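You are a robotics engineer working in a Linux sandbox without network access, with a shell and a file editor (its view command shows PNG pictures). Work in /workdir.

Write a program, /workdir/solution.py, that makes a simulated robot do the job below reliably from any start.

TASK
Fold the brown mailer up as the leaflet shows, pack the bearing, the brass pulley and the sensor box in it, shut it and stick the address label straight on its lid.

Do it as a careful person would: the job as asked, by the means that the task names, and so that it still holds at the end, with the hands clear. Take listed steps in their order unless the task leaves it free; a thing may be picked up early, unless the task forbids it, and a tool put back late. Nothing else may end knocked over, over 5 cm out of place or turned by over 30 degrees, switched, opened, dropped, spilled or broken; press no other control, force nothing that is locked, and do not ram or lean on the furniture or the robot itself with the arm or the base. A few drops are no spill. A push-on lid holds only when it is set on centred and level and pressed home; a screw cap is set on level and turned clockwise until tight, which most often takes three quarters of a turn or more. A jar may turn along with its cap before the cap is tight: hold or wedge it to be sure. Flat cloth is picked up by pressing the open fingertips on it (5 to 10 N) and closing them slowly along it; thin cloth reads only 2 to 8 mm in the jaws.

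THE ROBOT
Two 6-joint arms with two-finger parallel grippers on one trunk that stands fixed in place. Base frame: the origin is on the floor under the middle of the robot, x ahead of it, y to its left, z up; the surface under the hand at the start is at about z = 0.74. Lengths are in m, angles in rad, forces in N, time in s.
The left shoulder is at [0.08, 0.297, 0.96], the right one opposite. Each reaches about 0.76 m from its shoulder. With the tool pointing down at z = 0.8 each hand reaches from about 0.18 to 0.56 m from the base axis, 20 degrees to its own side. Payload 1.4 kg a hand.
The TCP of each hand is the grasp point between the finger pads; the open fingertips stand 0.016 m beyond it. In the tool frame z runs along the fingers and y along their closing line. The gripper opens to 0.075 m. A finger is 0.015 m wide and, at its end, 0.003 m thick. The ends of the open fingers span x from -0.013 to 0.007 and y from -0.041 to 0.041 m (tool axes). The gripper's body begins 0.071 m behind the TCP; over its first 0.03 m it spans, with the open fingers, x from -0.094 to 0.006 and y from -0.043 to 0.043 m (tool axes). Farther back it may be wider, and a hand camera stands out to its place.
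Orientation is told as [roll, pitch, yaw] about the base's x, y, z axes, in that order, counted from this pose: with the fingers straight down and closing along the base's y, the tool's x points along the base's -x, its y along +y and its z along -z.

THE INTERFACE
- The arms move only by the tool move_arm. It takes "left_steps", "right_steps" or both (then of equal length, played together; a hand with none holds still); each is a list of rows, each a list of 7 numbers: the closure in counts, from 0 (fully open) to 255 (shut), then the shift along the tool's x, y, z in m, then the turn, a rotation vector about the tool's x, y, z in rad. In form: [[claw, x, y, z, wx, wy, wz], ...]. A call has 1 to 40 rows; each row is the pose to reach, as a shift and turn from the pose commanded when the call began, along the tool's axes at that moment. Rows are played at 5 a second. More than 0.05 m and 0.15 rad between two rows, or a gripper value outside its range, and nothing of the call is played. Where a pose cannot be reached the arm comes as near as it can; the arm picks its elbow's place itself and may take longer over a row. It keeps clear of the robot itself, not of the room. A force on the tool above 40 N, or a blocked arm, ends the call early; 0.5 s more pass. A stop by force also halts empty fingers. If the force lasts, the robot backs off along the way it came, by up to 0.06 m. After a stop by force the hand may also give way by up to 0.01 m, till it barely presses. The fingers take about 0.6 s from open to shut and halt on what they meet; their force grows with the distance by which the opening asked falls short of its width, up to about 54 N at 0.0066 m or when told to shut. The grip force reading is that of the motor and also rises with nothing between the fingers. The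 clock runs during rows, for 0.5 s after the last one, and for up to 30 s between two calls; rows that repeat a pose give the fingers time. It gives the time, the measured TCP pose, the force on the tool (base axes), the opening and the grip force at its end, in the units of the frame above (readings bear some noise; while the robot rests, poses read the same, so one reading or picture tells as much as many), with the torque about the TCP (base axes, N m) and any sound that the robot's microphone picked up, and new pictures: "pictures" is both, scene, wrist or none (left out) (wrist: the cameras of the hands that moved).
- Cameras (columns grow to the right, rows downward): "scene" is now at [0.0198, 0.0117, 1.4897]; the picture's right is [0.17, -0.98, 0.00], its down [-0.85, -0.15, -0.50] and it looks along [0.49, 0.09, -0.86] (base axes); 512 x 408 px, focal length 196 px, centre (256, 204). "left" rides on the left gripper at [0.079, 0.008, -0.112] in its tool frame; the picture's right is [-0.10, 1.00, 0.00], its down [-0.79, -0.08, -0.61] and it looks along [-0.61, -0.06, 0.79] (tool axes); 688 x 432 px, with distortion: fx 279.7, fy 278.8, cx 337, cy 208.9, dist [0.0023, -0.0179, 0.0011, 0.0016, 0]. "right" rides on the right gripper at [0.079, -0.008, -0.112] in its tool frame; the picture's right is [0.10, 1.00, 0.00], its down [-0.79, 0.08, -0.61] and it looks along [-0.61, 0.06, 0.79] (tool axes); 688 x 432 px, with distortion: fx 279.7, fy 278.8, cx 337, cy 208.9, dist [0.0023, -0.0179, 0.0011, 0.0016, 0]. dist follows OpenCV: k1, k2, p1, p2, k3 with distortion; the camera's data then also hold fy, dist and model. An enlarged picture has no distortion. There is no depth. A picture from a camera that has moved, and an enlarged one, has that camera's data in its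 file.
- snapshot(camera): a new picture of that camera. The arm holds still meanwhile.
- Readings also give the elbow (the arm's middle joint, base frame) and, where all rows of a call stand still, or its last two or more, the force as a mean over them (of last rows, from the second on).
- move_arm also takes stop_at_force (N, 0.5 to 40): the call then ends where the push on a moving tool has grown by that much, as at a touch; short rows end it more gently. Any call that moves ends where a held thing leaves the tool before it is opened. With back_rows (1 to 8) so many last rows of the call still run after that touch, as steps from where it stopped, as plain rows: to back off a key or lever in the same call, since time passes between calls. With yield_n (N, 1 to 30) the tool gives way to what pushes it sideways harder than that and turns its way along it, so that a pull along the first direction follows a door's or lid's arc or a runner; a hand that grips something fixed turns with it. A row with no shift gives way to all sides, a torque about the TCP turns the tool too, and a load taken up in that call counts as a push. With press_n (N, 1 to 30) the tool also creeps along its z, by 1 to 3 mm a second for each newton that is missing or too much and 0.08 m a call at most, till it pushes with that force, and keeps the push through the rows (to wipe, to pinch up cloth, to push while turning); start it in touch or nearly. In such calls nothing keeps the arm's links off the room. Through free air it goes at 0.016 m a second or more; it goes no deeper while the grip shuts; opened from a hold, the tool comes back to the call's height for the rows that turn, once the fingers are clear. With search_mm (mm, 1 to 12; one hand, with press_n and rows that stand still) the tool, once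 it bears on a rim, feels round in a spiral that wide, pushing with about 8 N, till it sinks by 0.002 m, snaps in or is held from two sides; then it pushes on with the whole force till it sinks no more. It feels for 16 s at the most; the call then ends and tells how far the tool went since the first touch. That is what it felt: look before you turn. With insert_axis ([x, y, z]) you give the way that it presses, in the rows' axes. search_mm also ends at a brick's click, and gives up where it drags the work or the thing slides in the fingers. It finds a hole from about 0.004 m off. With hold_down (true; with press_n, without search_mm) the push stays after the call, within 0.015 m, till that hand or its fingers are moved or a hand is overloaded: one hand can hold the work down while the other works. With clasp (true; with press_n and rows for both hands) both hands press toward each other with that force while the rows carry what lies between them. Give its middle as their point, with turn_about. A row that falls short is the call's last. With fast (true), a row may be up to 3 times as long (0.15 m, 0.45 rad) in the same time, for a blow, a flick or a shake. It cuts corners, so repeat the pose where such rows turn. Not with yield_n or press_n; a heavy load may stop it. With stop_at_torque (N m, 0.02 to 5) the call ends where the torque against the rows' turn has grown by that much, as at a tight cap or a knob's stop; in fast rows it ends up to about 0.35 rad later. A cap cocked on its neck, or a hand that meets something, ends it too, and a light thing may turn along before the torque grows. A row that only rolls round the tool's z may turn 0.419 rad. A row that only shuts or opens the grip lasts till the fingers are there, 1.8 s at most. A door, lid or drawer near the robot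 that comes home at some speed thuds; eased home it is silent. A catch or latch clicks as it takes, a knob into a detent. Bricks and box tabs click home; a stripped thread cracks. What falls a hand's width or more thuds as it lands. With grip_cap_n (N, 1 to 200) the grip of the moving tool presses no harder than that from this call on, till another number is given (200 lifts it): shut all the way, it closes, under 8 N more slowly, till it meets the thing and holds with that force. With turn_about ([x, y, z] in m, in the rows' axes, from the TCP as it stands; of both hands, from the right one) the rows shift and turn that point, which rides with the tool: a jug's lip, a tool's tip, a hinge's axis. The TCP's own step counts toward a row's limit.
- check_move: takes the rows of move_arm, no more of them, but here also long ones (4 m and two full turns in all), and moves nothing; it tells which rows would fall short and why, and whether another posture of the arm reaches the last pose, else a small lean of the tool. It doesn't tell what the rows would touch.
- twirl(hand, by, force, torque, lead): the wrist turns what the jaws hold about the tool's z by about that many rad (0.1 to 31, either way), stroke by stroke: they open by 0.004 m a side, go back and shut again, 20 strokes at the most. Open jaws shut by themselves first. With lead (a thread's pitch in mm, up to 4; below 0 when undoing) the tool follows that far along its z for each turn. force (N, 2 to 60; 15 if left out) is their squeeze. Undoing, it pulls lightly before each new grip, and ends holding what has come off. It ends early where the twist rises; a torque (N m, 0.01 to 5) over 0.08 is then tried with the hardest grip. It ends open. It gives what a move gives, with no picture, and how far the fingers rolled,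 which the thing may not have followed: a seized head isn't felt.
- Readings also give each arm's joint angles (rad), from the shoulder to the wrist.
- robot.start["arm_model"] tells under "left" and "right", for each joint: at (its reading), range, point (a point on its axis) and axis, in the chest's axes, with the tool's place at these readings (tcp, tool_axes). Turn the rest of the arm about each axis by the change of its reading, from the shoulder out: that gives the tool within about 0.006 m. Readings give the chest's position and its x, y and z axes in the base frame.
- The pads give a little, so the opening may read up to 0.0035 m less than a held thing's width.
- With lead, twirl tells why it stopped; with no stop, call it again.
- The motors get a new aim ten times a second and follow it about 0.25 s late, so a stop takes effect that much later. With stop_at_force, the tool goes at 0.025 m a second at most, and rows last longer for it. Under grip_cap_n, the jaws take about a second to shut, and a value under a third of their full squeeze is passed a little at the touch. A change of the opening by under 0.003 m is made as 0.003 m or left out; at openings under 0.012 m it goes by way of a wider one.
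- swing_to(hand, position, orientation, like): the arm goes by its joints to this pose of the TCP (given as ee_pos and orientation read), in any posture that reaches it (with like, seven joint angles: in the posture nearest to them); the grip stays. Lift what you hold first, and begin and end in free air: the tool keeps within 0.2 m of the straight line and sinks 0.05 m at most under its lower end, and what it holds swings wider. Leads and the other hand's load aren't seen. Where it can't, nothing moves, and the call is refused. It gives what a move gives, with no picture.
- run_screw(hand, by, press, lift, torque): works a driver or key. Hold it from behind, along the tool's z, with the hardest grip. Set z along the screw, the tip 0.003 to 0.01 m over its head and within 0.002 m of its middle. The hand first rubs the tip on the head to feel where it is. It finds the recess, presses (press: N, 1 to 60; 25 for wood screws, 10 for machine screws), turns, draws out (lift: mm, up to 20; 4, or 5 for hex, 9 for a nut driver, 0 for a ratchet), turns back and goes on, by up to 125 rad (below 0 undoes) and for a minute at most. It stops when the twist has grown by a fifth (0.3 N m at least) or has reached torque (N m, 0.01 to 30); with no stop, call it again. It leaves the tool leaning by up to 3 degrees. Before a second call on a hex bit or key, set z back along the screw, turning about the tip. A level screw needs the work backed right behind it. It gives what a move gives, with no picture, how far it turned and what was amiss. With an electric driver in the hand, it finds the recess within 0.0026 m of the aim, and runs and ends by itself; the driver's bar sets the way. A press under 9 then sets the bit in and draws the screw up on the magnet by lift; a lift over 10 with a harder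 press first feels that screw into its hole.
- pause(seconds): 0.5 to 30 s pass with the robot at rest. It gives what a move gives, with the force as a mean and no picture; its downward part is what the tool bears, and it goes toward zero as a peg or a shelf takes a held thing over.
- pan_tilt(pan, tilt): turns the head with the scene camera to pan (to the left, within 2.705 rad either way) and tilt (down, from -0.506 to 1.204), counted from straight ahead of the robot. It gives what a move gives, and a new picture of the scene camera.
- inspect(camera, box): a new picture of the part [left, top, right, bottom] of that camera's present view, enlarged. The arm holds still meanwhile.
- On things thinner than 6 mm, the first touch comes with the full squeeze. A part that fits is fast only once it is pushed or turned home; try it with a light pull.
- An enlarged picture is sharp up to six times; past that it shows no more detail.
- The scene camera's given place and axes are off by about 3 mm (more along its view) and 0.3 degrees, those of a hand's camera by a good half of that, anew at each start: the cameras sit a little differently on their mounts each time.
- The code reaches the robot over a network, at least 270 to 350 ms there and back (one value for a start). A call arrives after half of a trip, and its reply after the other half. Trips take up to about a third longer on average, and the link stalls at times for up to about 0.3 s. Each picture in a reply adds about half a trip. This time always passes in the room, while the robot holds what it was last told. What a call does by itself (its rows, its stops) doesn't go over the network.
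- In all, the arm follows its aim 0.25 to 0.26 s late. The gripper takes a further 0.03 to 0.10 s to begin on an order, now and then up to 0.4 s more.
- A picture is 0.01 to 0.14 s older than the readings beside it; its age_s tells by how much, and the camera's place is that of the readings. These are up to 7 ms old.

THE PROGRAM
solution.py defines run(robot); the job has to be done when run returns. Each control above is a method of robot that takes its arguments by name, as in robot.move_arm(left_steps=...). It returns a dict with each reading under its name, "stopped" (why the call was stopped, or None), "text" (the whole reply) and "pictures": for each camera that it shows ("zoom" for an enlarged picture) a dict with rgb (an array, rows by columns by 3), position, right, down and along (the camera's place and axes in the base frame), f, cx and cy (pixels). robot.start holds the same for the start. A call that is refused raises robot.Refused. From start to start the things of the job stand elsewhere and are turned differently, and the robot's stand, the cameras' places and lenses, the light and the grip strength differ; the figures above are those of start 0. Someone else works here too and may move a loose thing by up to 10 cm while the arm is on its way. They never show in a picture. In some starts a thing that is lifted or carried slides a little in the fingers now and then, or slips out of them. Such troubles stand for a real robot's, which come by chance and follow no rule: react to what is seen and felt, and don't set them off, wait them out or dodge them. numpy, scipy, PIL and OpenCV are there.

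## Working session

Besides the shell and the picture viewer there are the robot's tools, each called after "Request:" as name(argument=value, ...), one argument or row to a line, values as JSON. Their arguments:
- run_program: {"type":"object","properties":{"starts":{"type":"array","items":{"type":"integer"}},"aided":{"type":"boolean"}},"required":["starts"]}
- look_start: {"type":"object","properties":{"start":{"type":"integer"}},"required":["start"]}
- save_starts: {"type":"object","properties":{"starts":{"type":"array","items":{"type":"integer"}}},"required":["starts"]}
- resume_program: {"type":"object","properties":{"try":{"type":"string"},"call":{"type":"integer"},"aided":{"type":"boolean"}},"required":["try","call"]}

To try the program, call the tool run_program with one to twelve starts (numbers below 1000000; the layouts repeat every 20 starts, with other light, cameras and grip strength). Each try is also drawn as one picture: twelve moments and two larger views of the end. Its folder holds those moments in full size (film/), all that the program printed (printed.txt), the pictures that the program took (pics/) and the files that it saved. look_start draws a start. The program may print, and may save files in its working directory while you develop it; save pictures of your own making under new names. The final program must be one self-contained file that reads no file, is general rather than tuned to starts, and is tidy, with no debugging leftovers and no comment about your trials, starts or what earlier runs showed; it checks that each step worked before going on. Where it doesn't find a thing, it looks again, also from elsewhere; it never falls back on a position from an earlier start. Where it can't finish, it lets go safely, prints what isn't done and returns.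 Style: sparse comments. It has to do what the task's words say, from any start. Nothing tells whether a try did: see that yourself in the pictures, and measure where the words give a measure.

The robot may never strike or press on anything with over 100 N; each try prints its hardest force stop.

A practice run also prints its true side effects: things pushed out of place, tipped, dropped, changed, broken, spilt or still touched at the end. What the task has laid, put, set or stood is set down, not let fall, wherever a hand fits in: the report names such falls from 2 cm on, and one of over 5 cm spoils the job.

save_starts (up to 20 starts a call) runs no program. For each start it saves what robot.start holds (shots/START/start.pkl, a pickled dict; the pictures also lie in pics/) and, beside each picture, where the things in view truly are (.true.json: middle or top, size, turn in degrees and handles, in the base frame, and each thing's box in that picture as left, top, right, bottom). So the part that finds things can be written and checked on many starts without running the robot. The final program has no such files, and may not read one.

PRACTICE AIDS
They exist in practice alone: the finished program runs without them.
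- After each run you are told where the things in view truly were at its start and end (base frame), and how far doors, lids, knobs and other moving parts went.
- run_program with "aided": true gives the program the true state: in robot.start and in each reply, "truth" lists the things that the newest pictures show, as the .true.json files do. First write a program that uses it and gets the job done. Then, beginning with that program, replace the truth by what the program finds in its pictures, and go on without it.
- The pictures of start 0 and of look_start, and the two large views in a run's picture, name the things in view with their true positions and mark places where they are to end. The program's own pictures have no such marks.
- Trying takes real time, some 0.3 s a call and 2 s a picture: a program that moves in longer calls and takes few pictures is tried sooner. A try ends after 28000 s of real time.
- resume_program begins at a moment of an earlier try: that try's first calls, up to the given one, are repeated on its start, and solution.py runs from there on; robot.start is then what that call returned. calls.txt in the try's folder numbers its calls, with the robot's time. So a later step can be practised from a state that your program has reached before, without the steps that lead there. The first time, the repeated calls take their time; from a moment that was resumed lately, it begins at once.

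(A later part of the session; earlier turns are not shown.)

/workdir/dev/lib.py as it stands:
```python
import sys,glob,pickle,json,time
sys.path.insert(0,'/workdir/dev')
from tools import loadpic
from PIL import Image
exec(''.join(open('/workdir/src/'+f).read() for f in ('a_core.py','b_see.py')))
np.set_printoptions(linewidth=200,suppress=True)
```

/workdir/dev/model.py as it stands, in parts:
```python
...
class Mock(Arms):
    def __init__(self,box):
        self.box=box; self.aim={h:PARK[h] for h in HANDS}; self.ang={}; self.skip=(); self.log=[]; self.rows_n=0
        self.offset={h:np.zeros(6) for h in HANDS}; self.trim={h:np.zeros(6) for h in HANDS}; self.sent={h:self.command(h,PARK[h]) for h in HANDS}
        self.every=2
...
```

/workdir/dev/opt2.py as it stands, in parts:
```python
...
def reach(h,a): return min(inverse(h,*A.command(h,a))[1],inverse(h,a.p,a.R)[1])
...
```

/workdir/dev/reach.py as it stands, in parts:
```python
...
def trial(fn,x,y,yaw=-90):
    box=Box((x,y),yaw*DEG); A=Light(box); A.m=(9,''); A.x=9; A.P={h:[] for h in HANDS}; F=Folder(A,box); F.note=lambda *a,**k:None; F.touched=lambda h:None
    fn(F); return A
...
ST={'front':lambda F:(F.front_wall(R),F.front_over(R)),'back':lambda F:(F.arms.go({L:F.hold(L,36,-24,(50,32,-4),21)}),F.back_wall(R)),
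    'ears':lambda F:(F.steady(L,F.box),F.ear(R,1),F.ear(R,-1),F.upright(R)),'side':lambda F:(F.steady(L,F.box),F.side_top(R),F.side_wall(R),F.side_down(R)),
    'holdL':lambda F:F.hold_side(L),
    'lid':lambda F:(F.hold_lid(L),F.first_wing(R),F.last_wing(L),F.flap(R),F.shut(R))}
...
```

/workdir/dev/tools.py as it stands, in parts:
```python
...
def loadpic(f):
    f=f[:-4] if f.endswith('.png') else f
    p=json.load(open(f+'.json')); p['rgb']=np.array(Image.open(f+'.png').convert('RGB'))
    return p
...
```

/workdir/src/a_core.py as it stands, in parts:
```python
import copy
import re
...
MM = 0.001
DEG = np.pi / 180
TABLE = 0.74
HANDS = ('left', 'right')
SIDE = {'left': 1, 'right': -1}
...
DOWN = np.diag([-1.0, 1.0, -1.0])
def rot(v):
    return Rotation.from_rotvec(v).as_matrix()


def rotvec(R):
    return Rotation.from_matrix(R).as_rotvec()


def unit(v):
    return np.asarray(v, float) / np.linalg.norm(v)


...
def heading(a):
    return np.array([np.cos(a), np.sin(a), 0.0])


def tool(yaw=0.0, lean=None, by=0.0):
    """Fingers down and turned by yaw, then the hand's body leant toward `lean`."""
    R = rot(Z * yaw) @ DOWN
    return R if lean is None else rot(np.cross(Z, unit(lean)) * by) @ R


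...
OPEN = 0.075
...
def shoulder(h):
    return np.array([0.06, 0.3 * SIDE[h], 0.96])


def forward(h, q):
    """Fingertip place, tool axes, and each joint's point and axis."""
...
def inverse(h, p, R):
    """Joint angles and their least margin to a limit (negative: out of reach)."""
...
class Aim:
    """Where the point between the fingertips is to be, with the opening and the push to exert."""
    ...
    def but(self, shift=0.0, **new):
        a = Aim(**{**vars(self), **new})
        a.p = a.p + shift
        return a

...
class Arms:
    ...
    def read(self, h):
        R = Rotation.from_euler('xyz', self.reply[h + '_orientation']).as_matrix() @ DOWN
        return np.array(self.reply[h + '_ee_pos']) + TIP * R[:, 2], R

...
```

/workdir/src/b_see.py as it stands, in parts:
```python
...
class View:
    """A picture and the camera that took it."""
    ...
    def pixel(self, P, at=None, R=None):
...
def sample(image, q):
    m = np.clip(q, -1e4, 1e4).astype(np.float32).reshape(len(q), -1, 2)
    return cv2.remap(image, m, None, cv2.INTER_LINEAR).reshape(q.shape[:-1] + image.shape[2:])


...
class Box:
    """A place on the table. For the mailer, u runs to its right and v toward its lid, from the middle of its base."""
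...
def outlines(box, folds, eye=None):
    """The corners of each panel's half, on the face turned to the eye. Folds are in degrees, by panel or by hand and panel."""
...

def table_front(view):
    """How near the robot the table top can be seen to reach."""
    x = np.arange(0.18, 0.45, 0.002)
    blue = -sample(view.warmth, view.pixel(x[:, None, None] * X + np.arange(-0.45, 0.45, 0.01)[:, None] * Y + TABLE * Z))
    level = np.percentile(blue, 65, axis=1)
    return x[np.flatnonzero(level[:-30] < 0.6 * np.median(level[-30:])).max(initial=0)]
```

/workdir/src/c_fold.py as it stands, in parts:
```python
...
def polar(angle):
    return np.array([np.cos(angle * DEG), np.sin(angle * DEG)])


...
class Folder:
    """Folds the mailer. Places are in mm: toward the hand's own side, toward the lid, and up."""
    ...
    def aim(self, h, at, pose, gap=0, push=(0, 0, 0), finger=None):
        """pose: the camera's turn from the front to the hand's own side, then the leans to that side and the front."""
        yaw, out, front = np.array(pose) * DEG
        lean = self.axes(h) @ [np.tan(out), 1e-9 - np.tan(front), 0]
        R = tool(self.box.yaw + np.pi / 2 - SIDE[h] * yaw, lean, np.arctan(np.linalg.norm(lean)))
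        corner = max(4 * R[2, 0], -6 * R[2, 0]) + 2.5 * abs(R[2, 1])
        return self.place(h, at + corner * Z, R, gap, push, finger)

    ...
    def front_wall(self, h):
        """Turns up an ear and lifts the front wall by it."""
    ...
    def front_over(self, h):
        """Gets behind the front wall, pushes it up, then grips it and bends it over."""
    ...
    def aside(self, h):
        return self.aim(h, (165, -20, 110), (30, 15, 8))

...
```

```bash
cd /workdir && ls runs/083_start26/film runs/082_start1/film | head -40; cat dev/reach.py
```

```text
runs/082_start1/film:
00_494s.png
01_494s.png
02_522s.png
03_522s.png
04_541s.png
05_541s.png
06_580s.png
07_580s.png
08_611s.png
09_611s.png
10_611s.png
11_611s.png

runs/083_start26/film:
00_0s.png
01_0s.png
02_5s.png
03_5s.png
04_5s.png
05_7s.png
06_7s.png
07_13s.png
08_13s.png
09_13s.png
10_14s.png
11_14s.png
import sys
for f in ('src/a_core.py','src/b_see.py','src/c_fold.py','src/d_pack.py','dev/model.py'): exec(open('/workdir/'+f).read())
class Light(Mock):
    def go(self,ways,step=0.035,turn=0.135,pictures='none',**o):
        for h,way in ways.items():
            for a in way:
                q=inverse(h,a.p,a.R); self.aim[h]=a
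                _,_,points,axes=forward(h,q[0]); load=np.cross(axes,a.p-points)@a.push+axes@a.twist; qq=q[0]+load/STIFFNESS
                m=min(q[1],(qq-LIMITS[:,0]).min(),(LIMITS[:,1]-qq).min()); j=np.argmin(np.minimum(qq-LIMITS[:,0],LIMITS[:,1]-qq))
                self.m=min(self.m,(m,h[0]+(str(j+1) if m>-9 and abs(m-min(qq[j]-LIMITS[j,0],LIMITS[j,1]-qq[j]))<0.08 else 'x')))
                P=hull(a); self.x=min(self.x,P[:,0][(abs(P[:,1])<0.25)].min(initial=9)); self.P[h].append(P)
        self.clicked=True
    def gap(self,h): return 0
def trial(fn,x,y,yaw=-90):
    box=Box((x,y),yaw*DEG); A=Light(box); A.m=(9,''); A.x=9; A.P={h:[] for h in HANDS}; F=Folder(A,box); F.note=lambda *a,**k:None; F.touched=lambda h:None
    fn(F); return A
R,L='right','left'
ST={'front':lambda F:(F.front_wall(R),F.front_over(R)),'back':lambda F:(F.arms.go({L:F.hold(L,36,-24,(50,32,-4),21)}),F.back_wall(R)),
    'ears':lambda F:(F.steady(L,F.box),F.ear(R,1),F.ear(R,-1),F.upright(R)),'side':lambda F:(F.steady(L,F.box),F.side_top(R),F.side_wall(R),F.side_down(R)),
    'holdL':lambda F:F.hold_side(L),
    'lid':lambda F:(F.hold_lid(L),F.first_wing(R),F.last_wing(L),F.flap(R),F.shut(R))}
if __name__=='__main__':
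  for n,fn in ST.items():
    A=trial(fn,0.38,0.04); o=n
    for h in HANDS:
        if A.P[h]:
            P=np.vstack(A.P[h]); Q=(P-A.box.centre)@A.box.R*1000
            o+=' | %s out(z<85) %d out(z<32) %d back %d front %d'%(h[0],abs(Q[Q[:,2]<85,0]).max(),abs(Q[Q[:,2]<32,0]).max(initial=0),Q[:,1].max(),Q[:,1].min())
    print(o)
    ys=(-0.12,-0.08,-0.04,0,0.04,0.08,0.12,0.16)
    print('     ',' '.join('%9.2f'%y for y in ys))
    for x in ((0.34,0.37,0.40) if n in('front','back') else (0.38,0.41,0.44)):
        r=[trial(fn,x,y) for y in ys]
        print('%.2f '%x,' '.join('%6d %s'%(A.m[0]*100,A.m[1]) for A in r),' minx %d'%(r[4].x*1000))
```

View /workdir/runs/083_start26/film.png

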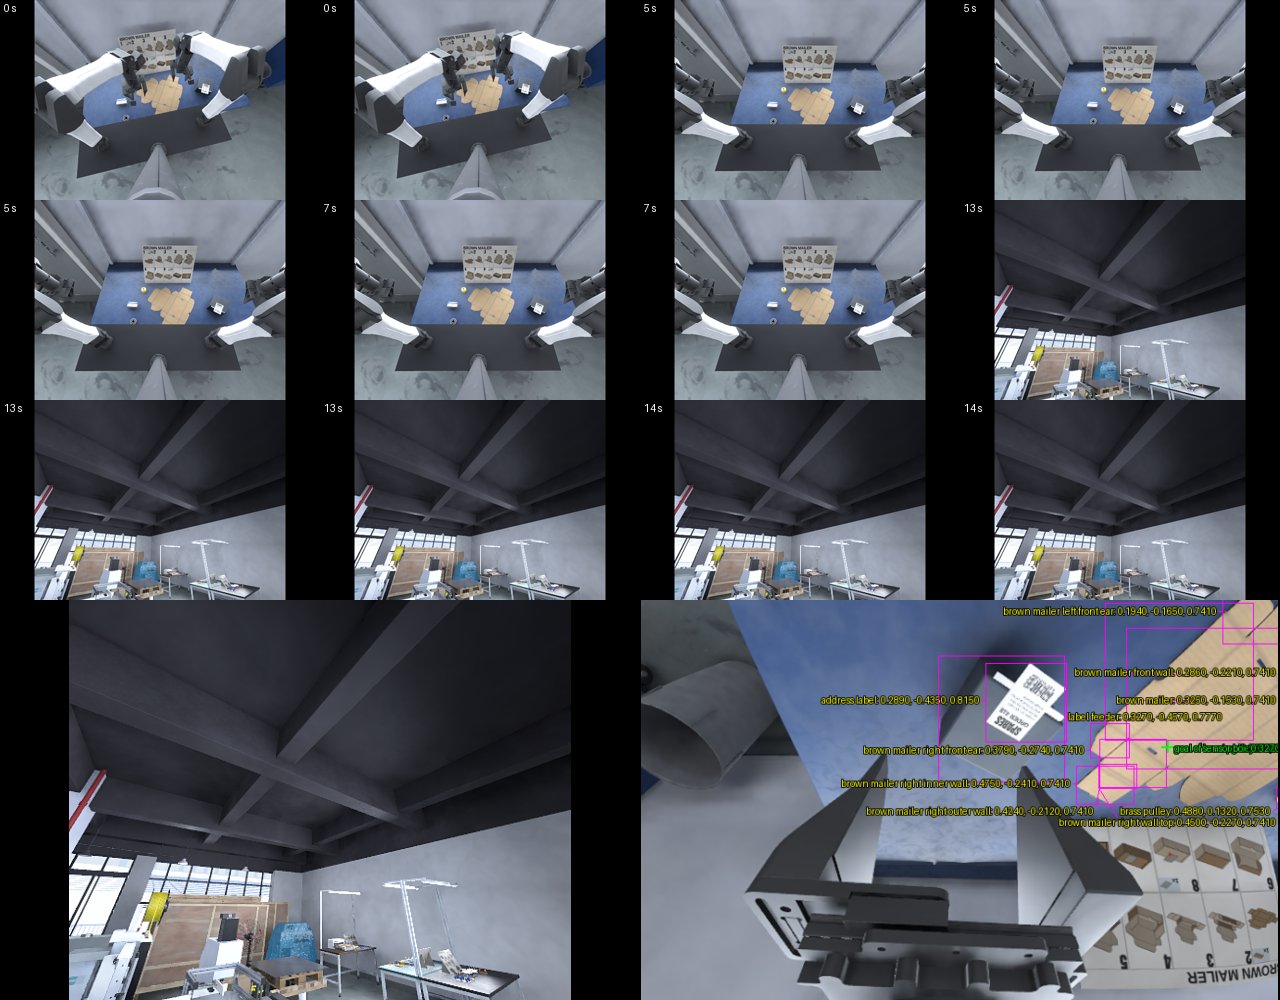

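```bash
cd /workdir && sed -i 's/self.offset={h:np.zeros(6) for h in HANDS};/self.shift=np.zeros(3); self.offset={h:np.zeros(6) for h in HANDS};/' dev/model.py && cat > dev/reach2.py <<'E'
exec(open('/workdir/dev/reach.py').read().split("if __name__")[0])
S2={'lift':lambda F:F.front_wall(R),'over':lambda F:F.front_over(R),'back':ST['back']}
for n,fn in S2.items():
    print(n)
    for yaw in (-110,-100,-90,-80,-70):
        o='%4d'%yaw
        for x,y in ((0.30,0.03),(0.32,0.03),(0.355,0.03),(0.39,0.03),(0.39,-0.02),(0.39,0.08),(0.41,0.03)):
            A=trial(fn,x,y,yaw); P=np.vstack(A.P['left']+A.P['right']); o+=' | %3d %s x%3d'%(A.m[0]*100,A.m[1],P[P[:,2]<0.9,0].min()*1000)
        print(o)
E
python3 dev/reach2.py
```

```text
lift
-110 |  18 r3 x 73 |  26 r3 x 93 |  39 r3 x128 |  54 r3 x163 |  51 r3 x163 |  45 r6 x163 |  54 l4 x183
-100 |  35 r3 x103 |  44 r3 x123 |  59 r3 x158 |  74 r3 x193 |  73 r3 x193 |  73 l4 x193 |  72 l4 x213
 -90 |  57 r3 x123 |  66 r3 x143 |  73 r5 x178 |  72 r5 x213 |  72 r5 x213 |  74 r5 x213 |  72 r5 x233
 -80 |  59 l3 x143 |  67 l3 x163 |  72 r5 x198 |  65 r4 x233 |  57 r4 x233 |  71 r4 x233 |  58 r4 x253
 -70 |  51 l3 x158 |  58 l3 x178 |  50 r4 x213 |  37 r4 x248 |  32 r4 x248 |  41 r4 x248 |  29 r4 x268
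over
-110 |  -1 l4 x 61 |  -1 l4 x 81 |  -1 l4 x116 |  -1 l4 x151 |  -1 l4 x151 |  -1 l4 x151 |  -1 l4 x171
-100 |  -1 l4 x 89 |  -1 l4 x109 |  -1 l4 x144 |  -1 l4 x179 |  -1 l4 x179 |  -1 l4 x179 |  -1 l4 x199
 -90 |  -1 l4 x124 |  -1 l4 x144 |  -1 l4 x179 |  -5 r4 x214 |  -9 r4 x214 |  -4 r4 x214 | -31 r4 x234
 -80 |  -1 l4 x141 |  -1 l4 x161 | -23 r4 x196 | -49 r4 x231 | -55 r4 x231 | -42 r4 x231 | -50 r4 x251
 -70 | -20 r4 x153 | -36 r4 x173 | -57 r4 x208 | -59 r4 x243 | -63 r4 x243 | -60 r4 x243 | -60 r4 x263
back
-110 |  18 r3 x 99 |  20 r3 x119 |  27 r3 x154 |  14 l4 x189 |  12 l4 x189 |  10 l4 x189 |   0 l4 x209
-100 |  11 r3 x125 |  15 r3 x145 |  24 r3 x180 |  32 rx x215 |  24 r3 x215 |  14 rx x215 |  17 rx x235
 -90 |  12 r3 x145 |  18 r3 x165 |  29 r3 x200 |  10 rx x235 |  26 rx x235 |  -8 rx x235 |  -3 rx x255
 -80 |  20 r3 x153 |  27 r3 x173 |  14 rx x208 |  -9 rx x243 |  -1 r6 x243 | -29 rx x243 | -23 rx x263
 -70 |   4 r6 x125 |   0 r6 x145 |  -5 r6 x180 | -28 rx x215 | -31 r6 x215 | -48 rx x215 | -42 rx x235
```

```bash
cd /workdir && cat > src/d_pack.py <<'E'


# ---------------------------------------------------------------- room for the hands

FINGER = ((-4, 6, 2.5, 0), (-15, 6, 4.5, 13), (-27, 6, 6.5, 26), (-45, 7, 13, 43), (-63, 8, 20, 60), (-94, 9, 25, 72))
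JAWS = np.array([(x, s * t, -z) for *ends, t, z in FINGER for x in (*ends, sum(ends) / 2) for s in (-1, 1)]) * MM
BODY = np.array([(x, y, z) for x in (68, 97) for y in (-14, 14) for z in (114, 142)] + [(x, 0, 125) for x in (20, 45)]
                + [(x, y, 98) for x in (-94, -44, 6) for y in (-43, 43)]
                + [(-44 + r * c, r * s, z) for r, z in ((29, 130), (45, 170), (45, 215)) for c, s in map(polar, range(0, 360, 45))]) * [MM, MM, -MM]
PARK = {h: Aim([0.25, 0.5 * SIDE[h], 0.99], DOWN, OPEN) for h in HANDS}


def hull(a):
    """Points on the hand."""
    return a.p + np.vstack([JAWS + np.sign(JAWS) * Y * a.gap / 2, BODY]) @ a.R.T


class Solid(Box):
    """An upright thing with a rounded rectangle for its foot; sizes are in mm."""

    def __init__(self, centre, yaw, half, radius, top):
        super().__init__(centre, yaw)
        self.half, self.radius, self.top = np.array(half) * MM, radius * MM, top * MM

    def beside(self, P):
        q = abs((P - self.centre) @ self.R)[..., :2] - self.half
        return np.linalg.norm(np.maximum(q, 0), axis=-1) + np.minimum(q.max(-1), 0) - self.radius

    def distance(self, P):
        return np.maximum(self.beside(P), P[..., 2] - TABLE - self.top).min()


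TRUNK = [Solid((0, 0), 0, (152, 430), 0, 155)] + [Solid(shoulder(h), 0, (0, 0), 65, 300) for h in HANDS]


def room(h, a, solids):
    """How much room the hand has at this aim, from the things round it, the robot and the ends of its reach."""
    P = hull(a)
    return min([(inverse(h, a.p, a.R)[1] - 0.06) / 10, P[-len(BODY):, 2].min() - TABLE - 0.005] + [s.distance(P) for s in TRUNK + solids])


def route(h, start, end, height):
    """Aims that lift the hand to this height, take it across by its joints and leave it over the end."""
    def raised(a):
        return a.but(Z * max(0, TABLE + height - hull(a)[:, 2].min()), push=0 * Z, twist=0 * Z)

    a, b = (inverse(h, c.p, c.R)[0] for c in (raised(start), raised(end)))
    across = [raised(Aim(*forward(h, a + (b - a) * t)[:2], end.gap)) for t in (0.25, 0.5, 0.75)]
    return [start.but(push=0 * Z, twist=0 * Z), raised(start)] + across + [raised(end)]


def moved(box, P):
    """Carries points from a mailer at the origin to this one."""
    return box.centre + (P - TABLE * Z) @ box.R.T


def rim_points(folds):
    shapes = outlines(Box((0, 0), 0), folds)
    return np.vstack([a + (np.roll(a, -1, 0) - a) * t for a in shapes for t in (0, 1 / 3, 2 / 3)])


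class Rehearsal:
    """Stands in for the arms and notes their aims, to choose a place for the mailer before the steps are taken."""

    def __init__(self, folds, *steps):
        self.aim, self.aims, self.rim = {}, {}, rim_points(folds)
        folder = Folder(self, Box((0, 0), 0))
        self.aim = {h: folder.aside(h) for h in HANDS}
        for step, h in steps:
            step(folder, h)

    def go(self, ways, **options):
        for h, way in ways.items():
            self.aims.update({(h, *np.round(a.p / 0.025), *np.round(rotvec(a.R) / 0.25)): a for a in way})
            self.aim[h] = way[-1]
        self.clicked = True

    def pose(self, h):
        return self.aim[h].p, self.aim[h].R

    def gap(self, h):
        return self.aim[h].gap

    def settle(self, *hands, **options):
        pass

    def points(self, box):
        return moved(box, np.vstack([self.rim] + [hull(a) for a in self.aims.values()]))

    def best_place(self, x, y, solids, nearest, turns=(0,)):
        """The place nearest to x, y that leaves the hands and the mailer enough room."""
        P, best = self.points(Box((0, 0), 0)), (-np.inf, None)
        shifts = itertools.product(np.arange(-0.06, 0.051, 0.01), np.arange(-0.06, 0.11, 0.02), turns)
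        for cost, dx, dy, turn in sorted((np.hypot(dx, dy / 2) / 20 + abs(turn) / 1e4, dx, dy, turn) for dx, dy, turn in shifts):
            box = Box((x + dx, y + dy), (turn - 90) * DEG)
            space = min([0.015, x + dx - nearest + 0.015] + [s.distance(moved(box, P)) + 0.004 * (s in TRUNK) for s in TRUNK + solids])
            if space - cost > best[0]:
                reach = min(inverse(key[0], moved(box, a.p), box.R @ a.R)[1] for key, a in self.aims.items())
                best = max(best, (min(space, reach / 10) - cost, box), key=lambda b: b[0])
        return best[1]


# ---------------------------------------------------------------- sliding the flat blank

NOTCHES = [(s * np.array([u, 0, 0]) + v * Y, s * c * X + n * Y) for s in (-1, 1)
           for u, v, (c, n) in ((138, 58, polar(45)), (138, -58, polar(-45)), (98, 109, polar(15)), (79, 206, polar(35)))]
MIDDLE, SWEEP = (0, 41), 0.222


def between(a, b, t):
    """The blank part of the way from one place to another."""
    turned = Box((0, 0), a.yaw + (b.yaw - a.yaw) * t)
    return Box(a.at(*MIDDLE) * (1 - t) + b.at(*MIDDLE) * t - turned.at(*MIDDLE), turned.yaw)


def fingertip(h, p, yaw, lean):
    """The aim for a shut fingertip on the table; yaw and lean count from the line to the shoulder."""
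    az = np.arctan2(*(p - shoulder(h))[1::-1])
    R = tool(az + yaw * DEG * SIDE[h], -heading(az) + 0.6 * Y * SIDE[h], lean * DEG)
    return Aim(p + Z * MM * (max(4 * R[2, 0], -6 * R[2, 0]) + 2.5 * abs(R[2, 1])), R, 0)


def best_cage(path, solids, front):
    """Two opposite notches of the blank for the fingertips, and how to hold the hands, along these places."""
    holds = {}
    for (k, (at, out)), h in itertools.product(enumerate(NOTCHES), HANDS):
        tips = [path[0].at(*at + 20 * out)] + [box.at(*at) for box in path]
        if min(p[0] for p in tips) > front + 0.008:
            options = []
            for pose in itertools.product((-50, 0, 40, 80), (10, 22, 34)):
                aims = [fingertip(h, p, *pose) for p in tips]
                space = min(0.02, *(room(h, a, solids) for a in aims))
                options.append((space - pose[1] / 1e4 - abs(pose[0]) / 1e5, pose, np.array([hull(a) for a in aims])))
            holds[h, k] = sorted(options, key=lambda o: -o[0])[:4]
    best = (-np.inf, None)
    for (h, i), (o, j) in itertools.permutations(holds, 2):
        line = NOTCHES[i][0] - NOTCHES[j][0]
        opposed = min(unit(line) @ NOTCHES[i][1], -unit(line) @ NOTCHES[j][1]) if i != j else 0
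        if (h, o) == HANDS and opposed > 0.3 and min(box.R[1] @ unit(line) for box in path) > 0.3:
            for a, b in itertools.product(holds[h, i], holds[o, j]):
                apart = np.linalg.norm(a[2][:, :, None] - b[2][:, None], axis=-1).min()
                score = min(a[0], b[0], (apart - 0.04) / 2) + opposed / 200 + (a[0] + b[0]) / 10
                best = max(best, (score, {h: (NOTCHES[i], a[1]), o: (NOTCHES[j], b[1])}), key=lambda c: c[0])
    return best


# ---------------------------------------------------------------- the parts

SHAPES = {'bearing': ((0, 0), 23.5, 18), 'pulley': ((0, 0), 21, 26), 'sensor box': ((39, 22), 0, 26)}
PACKING = {'bearing': (42, (16, 8), (30, 16), (35, 20), (35, 29)),  # the hand's lean, then the way in the mailer
           'pulley': (23, (-4, -16), (6, -24), (33, -24), (35, -17)),
           'sensor box': (36, (-27, 0), (-27, 2))}


class Part(Solid):
    def __init__(self, name, centre, yaw=0.0):
        super().__init__(centre, yaw, *SHAPES[name])
        self.name, self.width, self.round = name, 2 * (self.half[1] + self.radius), not self.half[0]

    def grip(self, yaw, lean, roll, gap, above=0.0):
        """The aim for jaws round the part, leaning toward the camera and rolled to one side."""
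        R = tool(yaw, -heading(yaw), lean * DEG) @ rot(X * roll * DEG)
        p = self.centre + R @ [2 * MM, 0, 9 * MM]
        p[2] = TABLE + above + (0.004 if self.round else 0.011) + 0.006 * abs(np.sin(lean * DEG)) + abs(roll) * 0.0003
        return Aim(p, R, gap)

    def best_grip(self, solids, leans, askew=False):
        """The room that the left hand has at best, with the yaw, lean, roll and opening for it."""
        turns = range(0, 360, 15) if self.round else [t + k for t in (0, 180) for k in ((0, -28, 28) if askew else (0,))]
        rolls = (0, -14, 14) if askew and not self.round else (0,)
        options = []
        for turn, lean, roll, gap in itertools.product(turns, leans, rolls, (OPEN, self.width + 0.014)):
            grip, skew = (self.yaw + turn * DEG, lean, roll, gap), (not self.round and turn % 180 > 0) + (roll != 0)
            if gap == OPEN or not skew:
                space = min(room('left', self.grip(*grip, z), solids) for z in (0, 0.06))
                options.append((min(space, 0.012) + gap / 4 - abs(lean - leans[0]) / 2e4 - skew / 400 + np.cos(grip[0]) / 1e3, space, grip))
        return max(options)[1:]
E
sed -i 's/^import copy$/import copy\nimport itertools/' src/a_core.py
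python3 - <<'E'
s=open('/workdir/src/b_see.py').read()
a=s.index('def table_front')
s=s[:a]+'''def table_edge(view, start, way):
    """How far from the start the blue table top can be seen to reach that way."""
    k = np.arange(0, 0.35, 0.002)
    P = start + k[:, None, None] * way + np.arange(-0.15, 0.15, 0.005)[:, None] * np.cross(Z, way) * (1 + 2 * abs(way[0]))
    blue = np.percentile(-sample(view.warmth, view.pixel(P)), 70, axis=1)
    return start + way * k[np.flatnonzero(blue < 0.6 * np.median(blue[:30])).min(initial=len(k) - 1)]
'''
open('/workdir/src/b_see.py','w').write(s)
E
cat > dev/t_see3.py <<'E'
from lib import *
for s in (26,29,34,37,22,27):
    w=View(loadpic('/workdir/runs/083_start%d/pics/002_scene.png'%s))
    print(s,table_edge(w,np.array([0.45,0,TABLE]),-X)[0].round(3),table_edge(w,np.array([0.45,0.3,TABLE]),Y)[1].round(3))
for s in range(20):
    w=View(pickle.load(open('/workdir/shots/%d/start.pkl'%s,'rb'))['pictures']['scene'])
    print(s,table_edge(w,np.array([0.45,0,TABLE]),-X)[0].round(3),table_edge(w,np.array([0.45,0.3,TABLE]),Y)[1].round(3),end=' | ')
E
cd dev; python3 t_see3.py
```

```text
26 0.19 0.524
29 0.194 0.51
34 0.298 0.612
37 0.25 0.526
22 0.204 0.624
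27 0.186 0.614
0 0.198 0.576 | 1 0.202 0.34 | 2 0.202 0.62 | 3 0.202 0.648 | 4 0.45 0.648 | 5 0.294 0.51 | 6 0.186 0.508 | 7 0.186 0.602 | 8 0.298 0.648 | 9 0.194 0.424 | 10 0.2 0.576 | 11 0.182 0.568 | 12 0.204 0.506 | 13 0.202 0.61 | 14 0.294 0.606 | 15 0.198 0.434 | 16 0.44 0.406 | 17 0.252 0.508 | 18 0.248 0.548 | 19 0.252 0.564 | 
```

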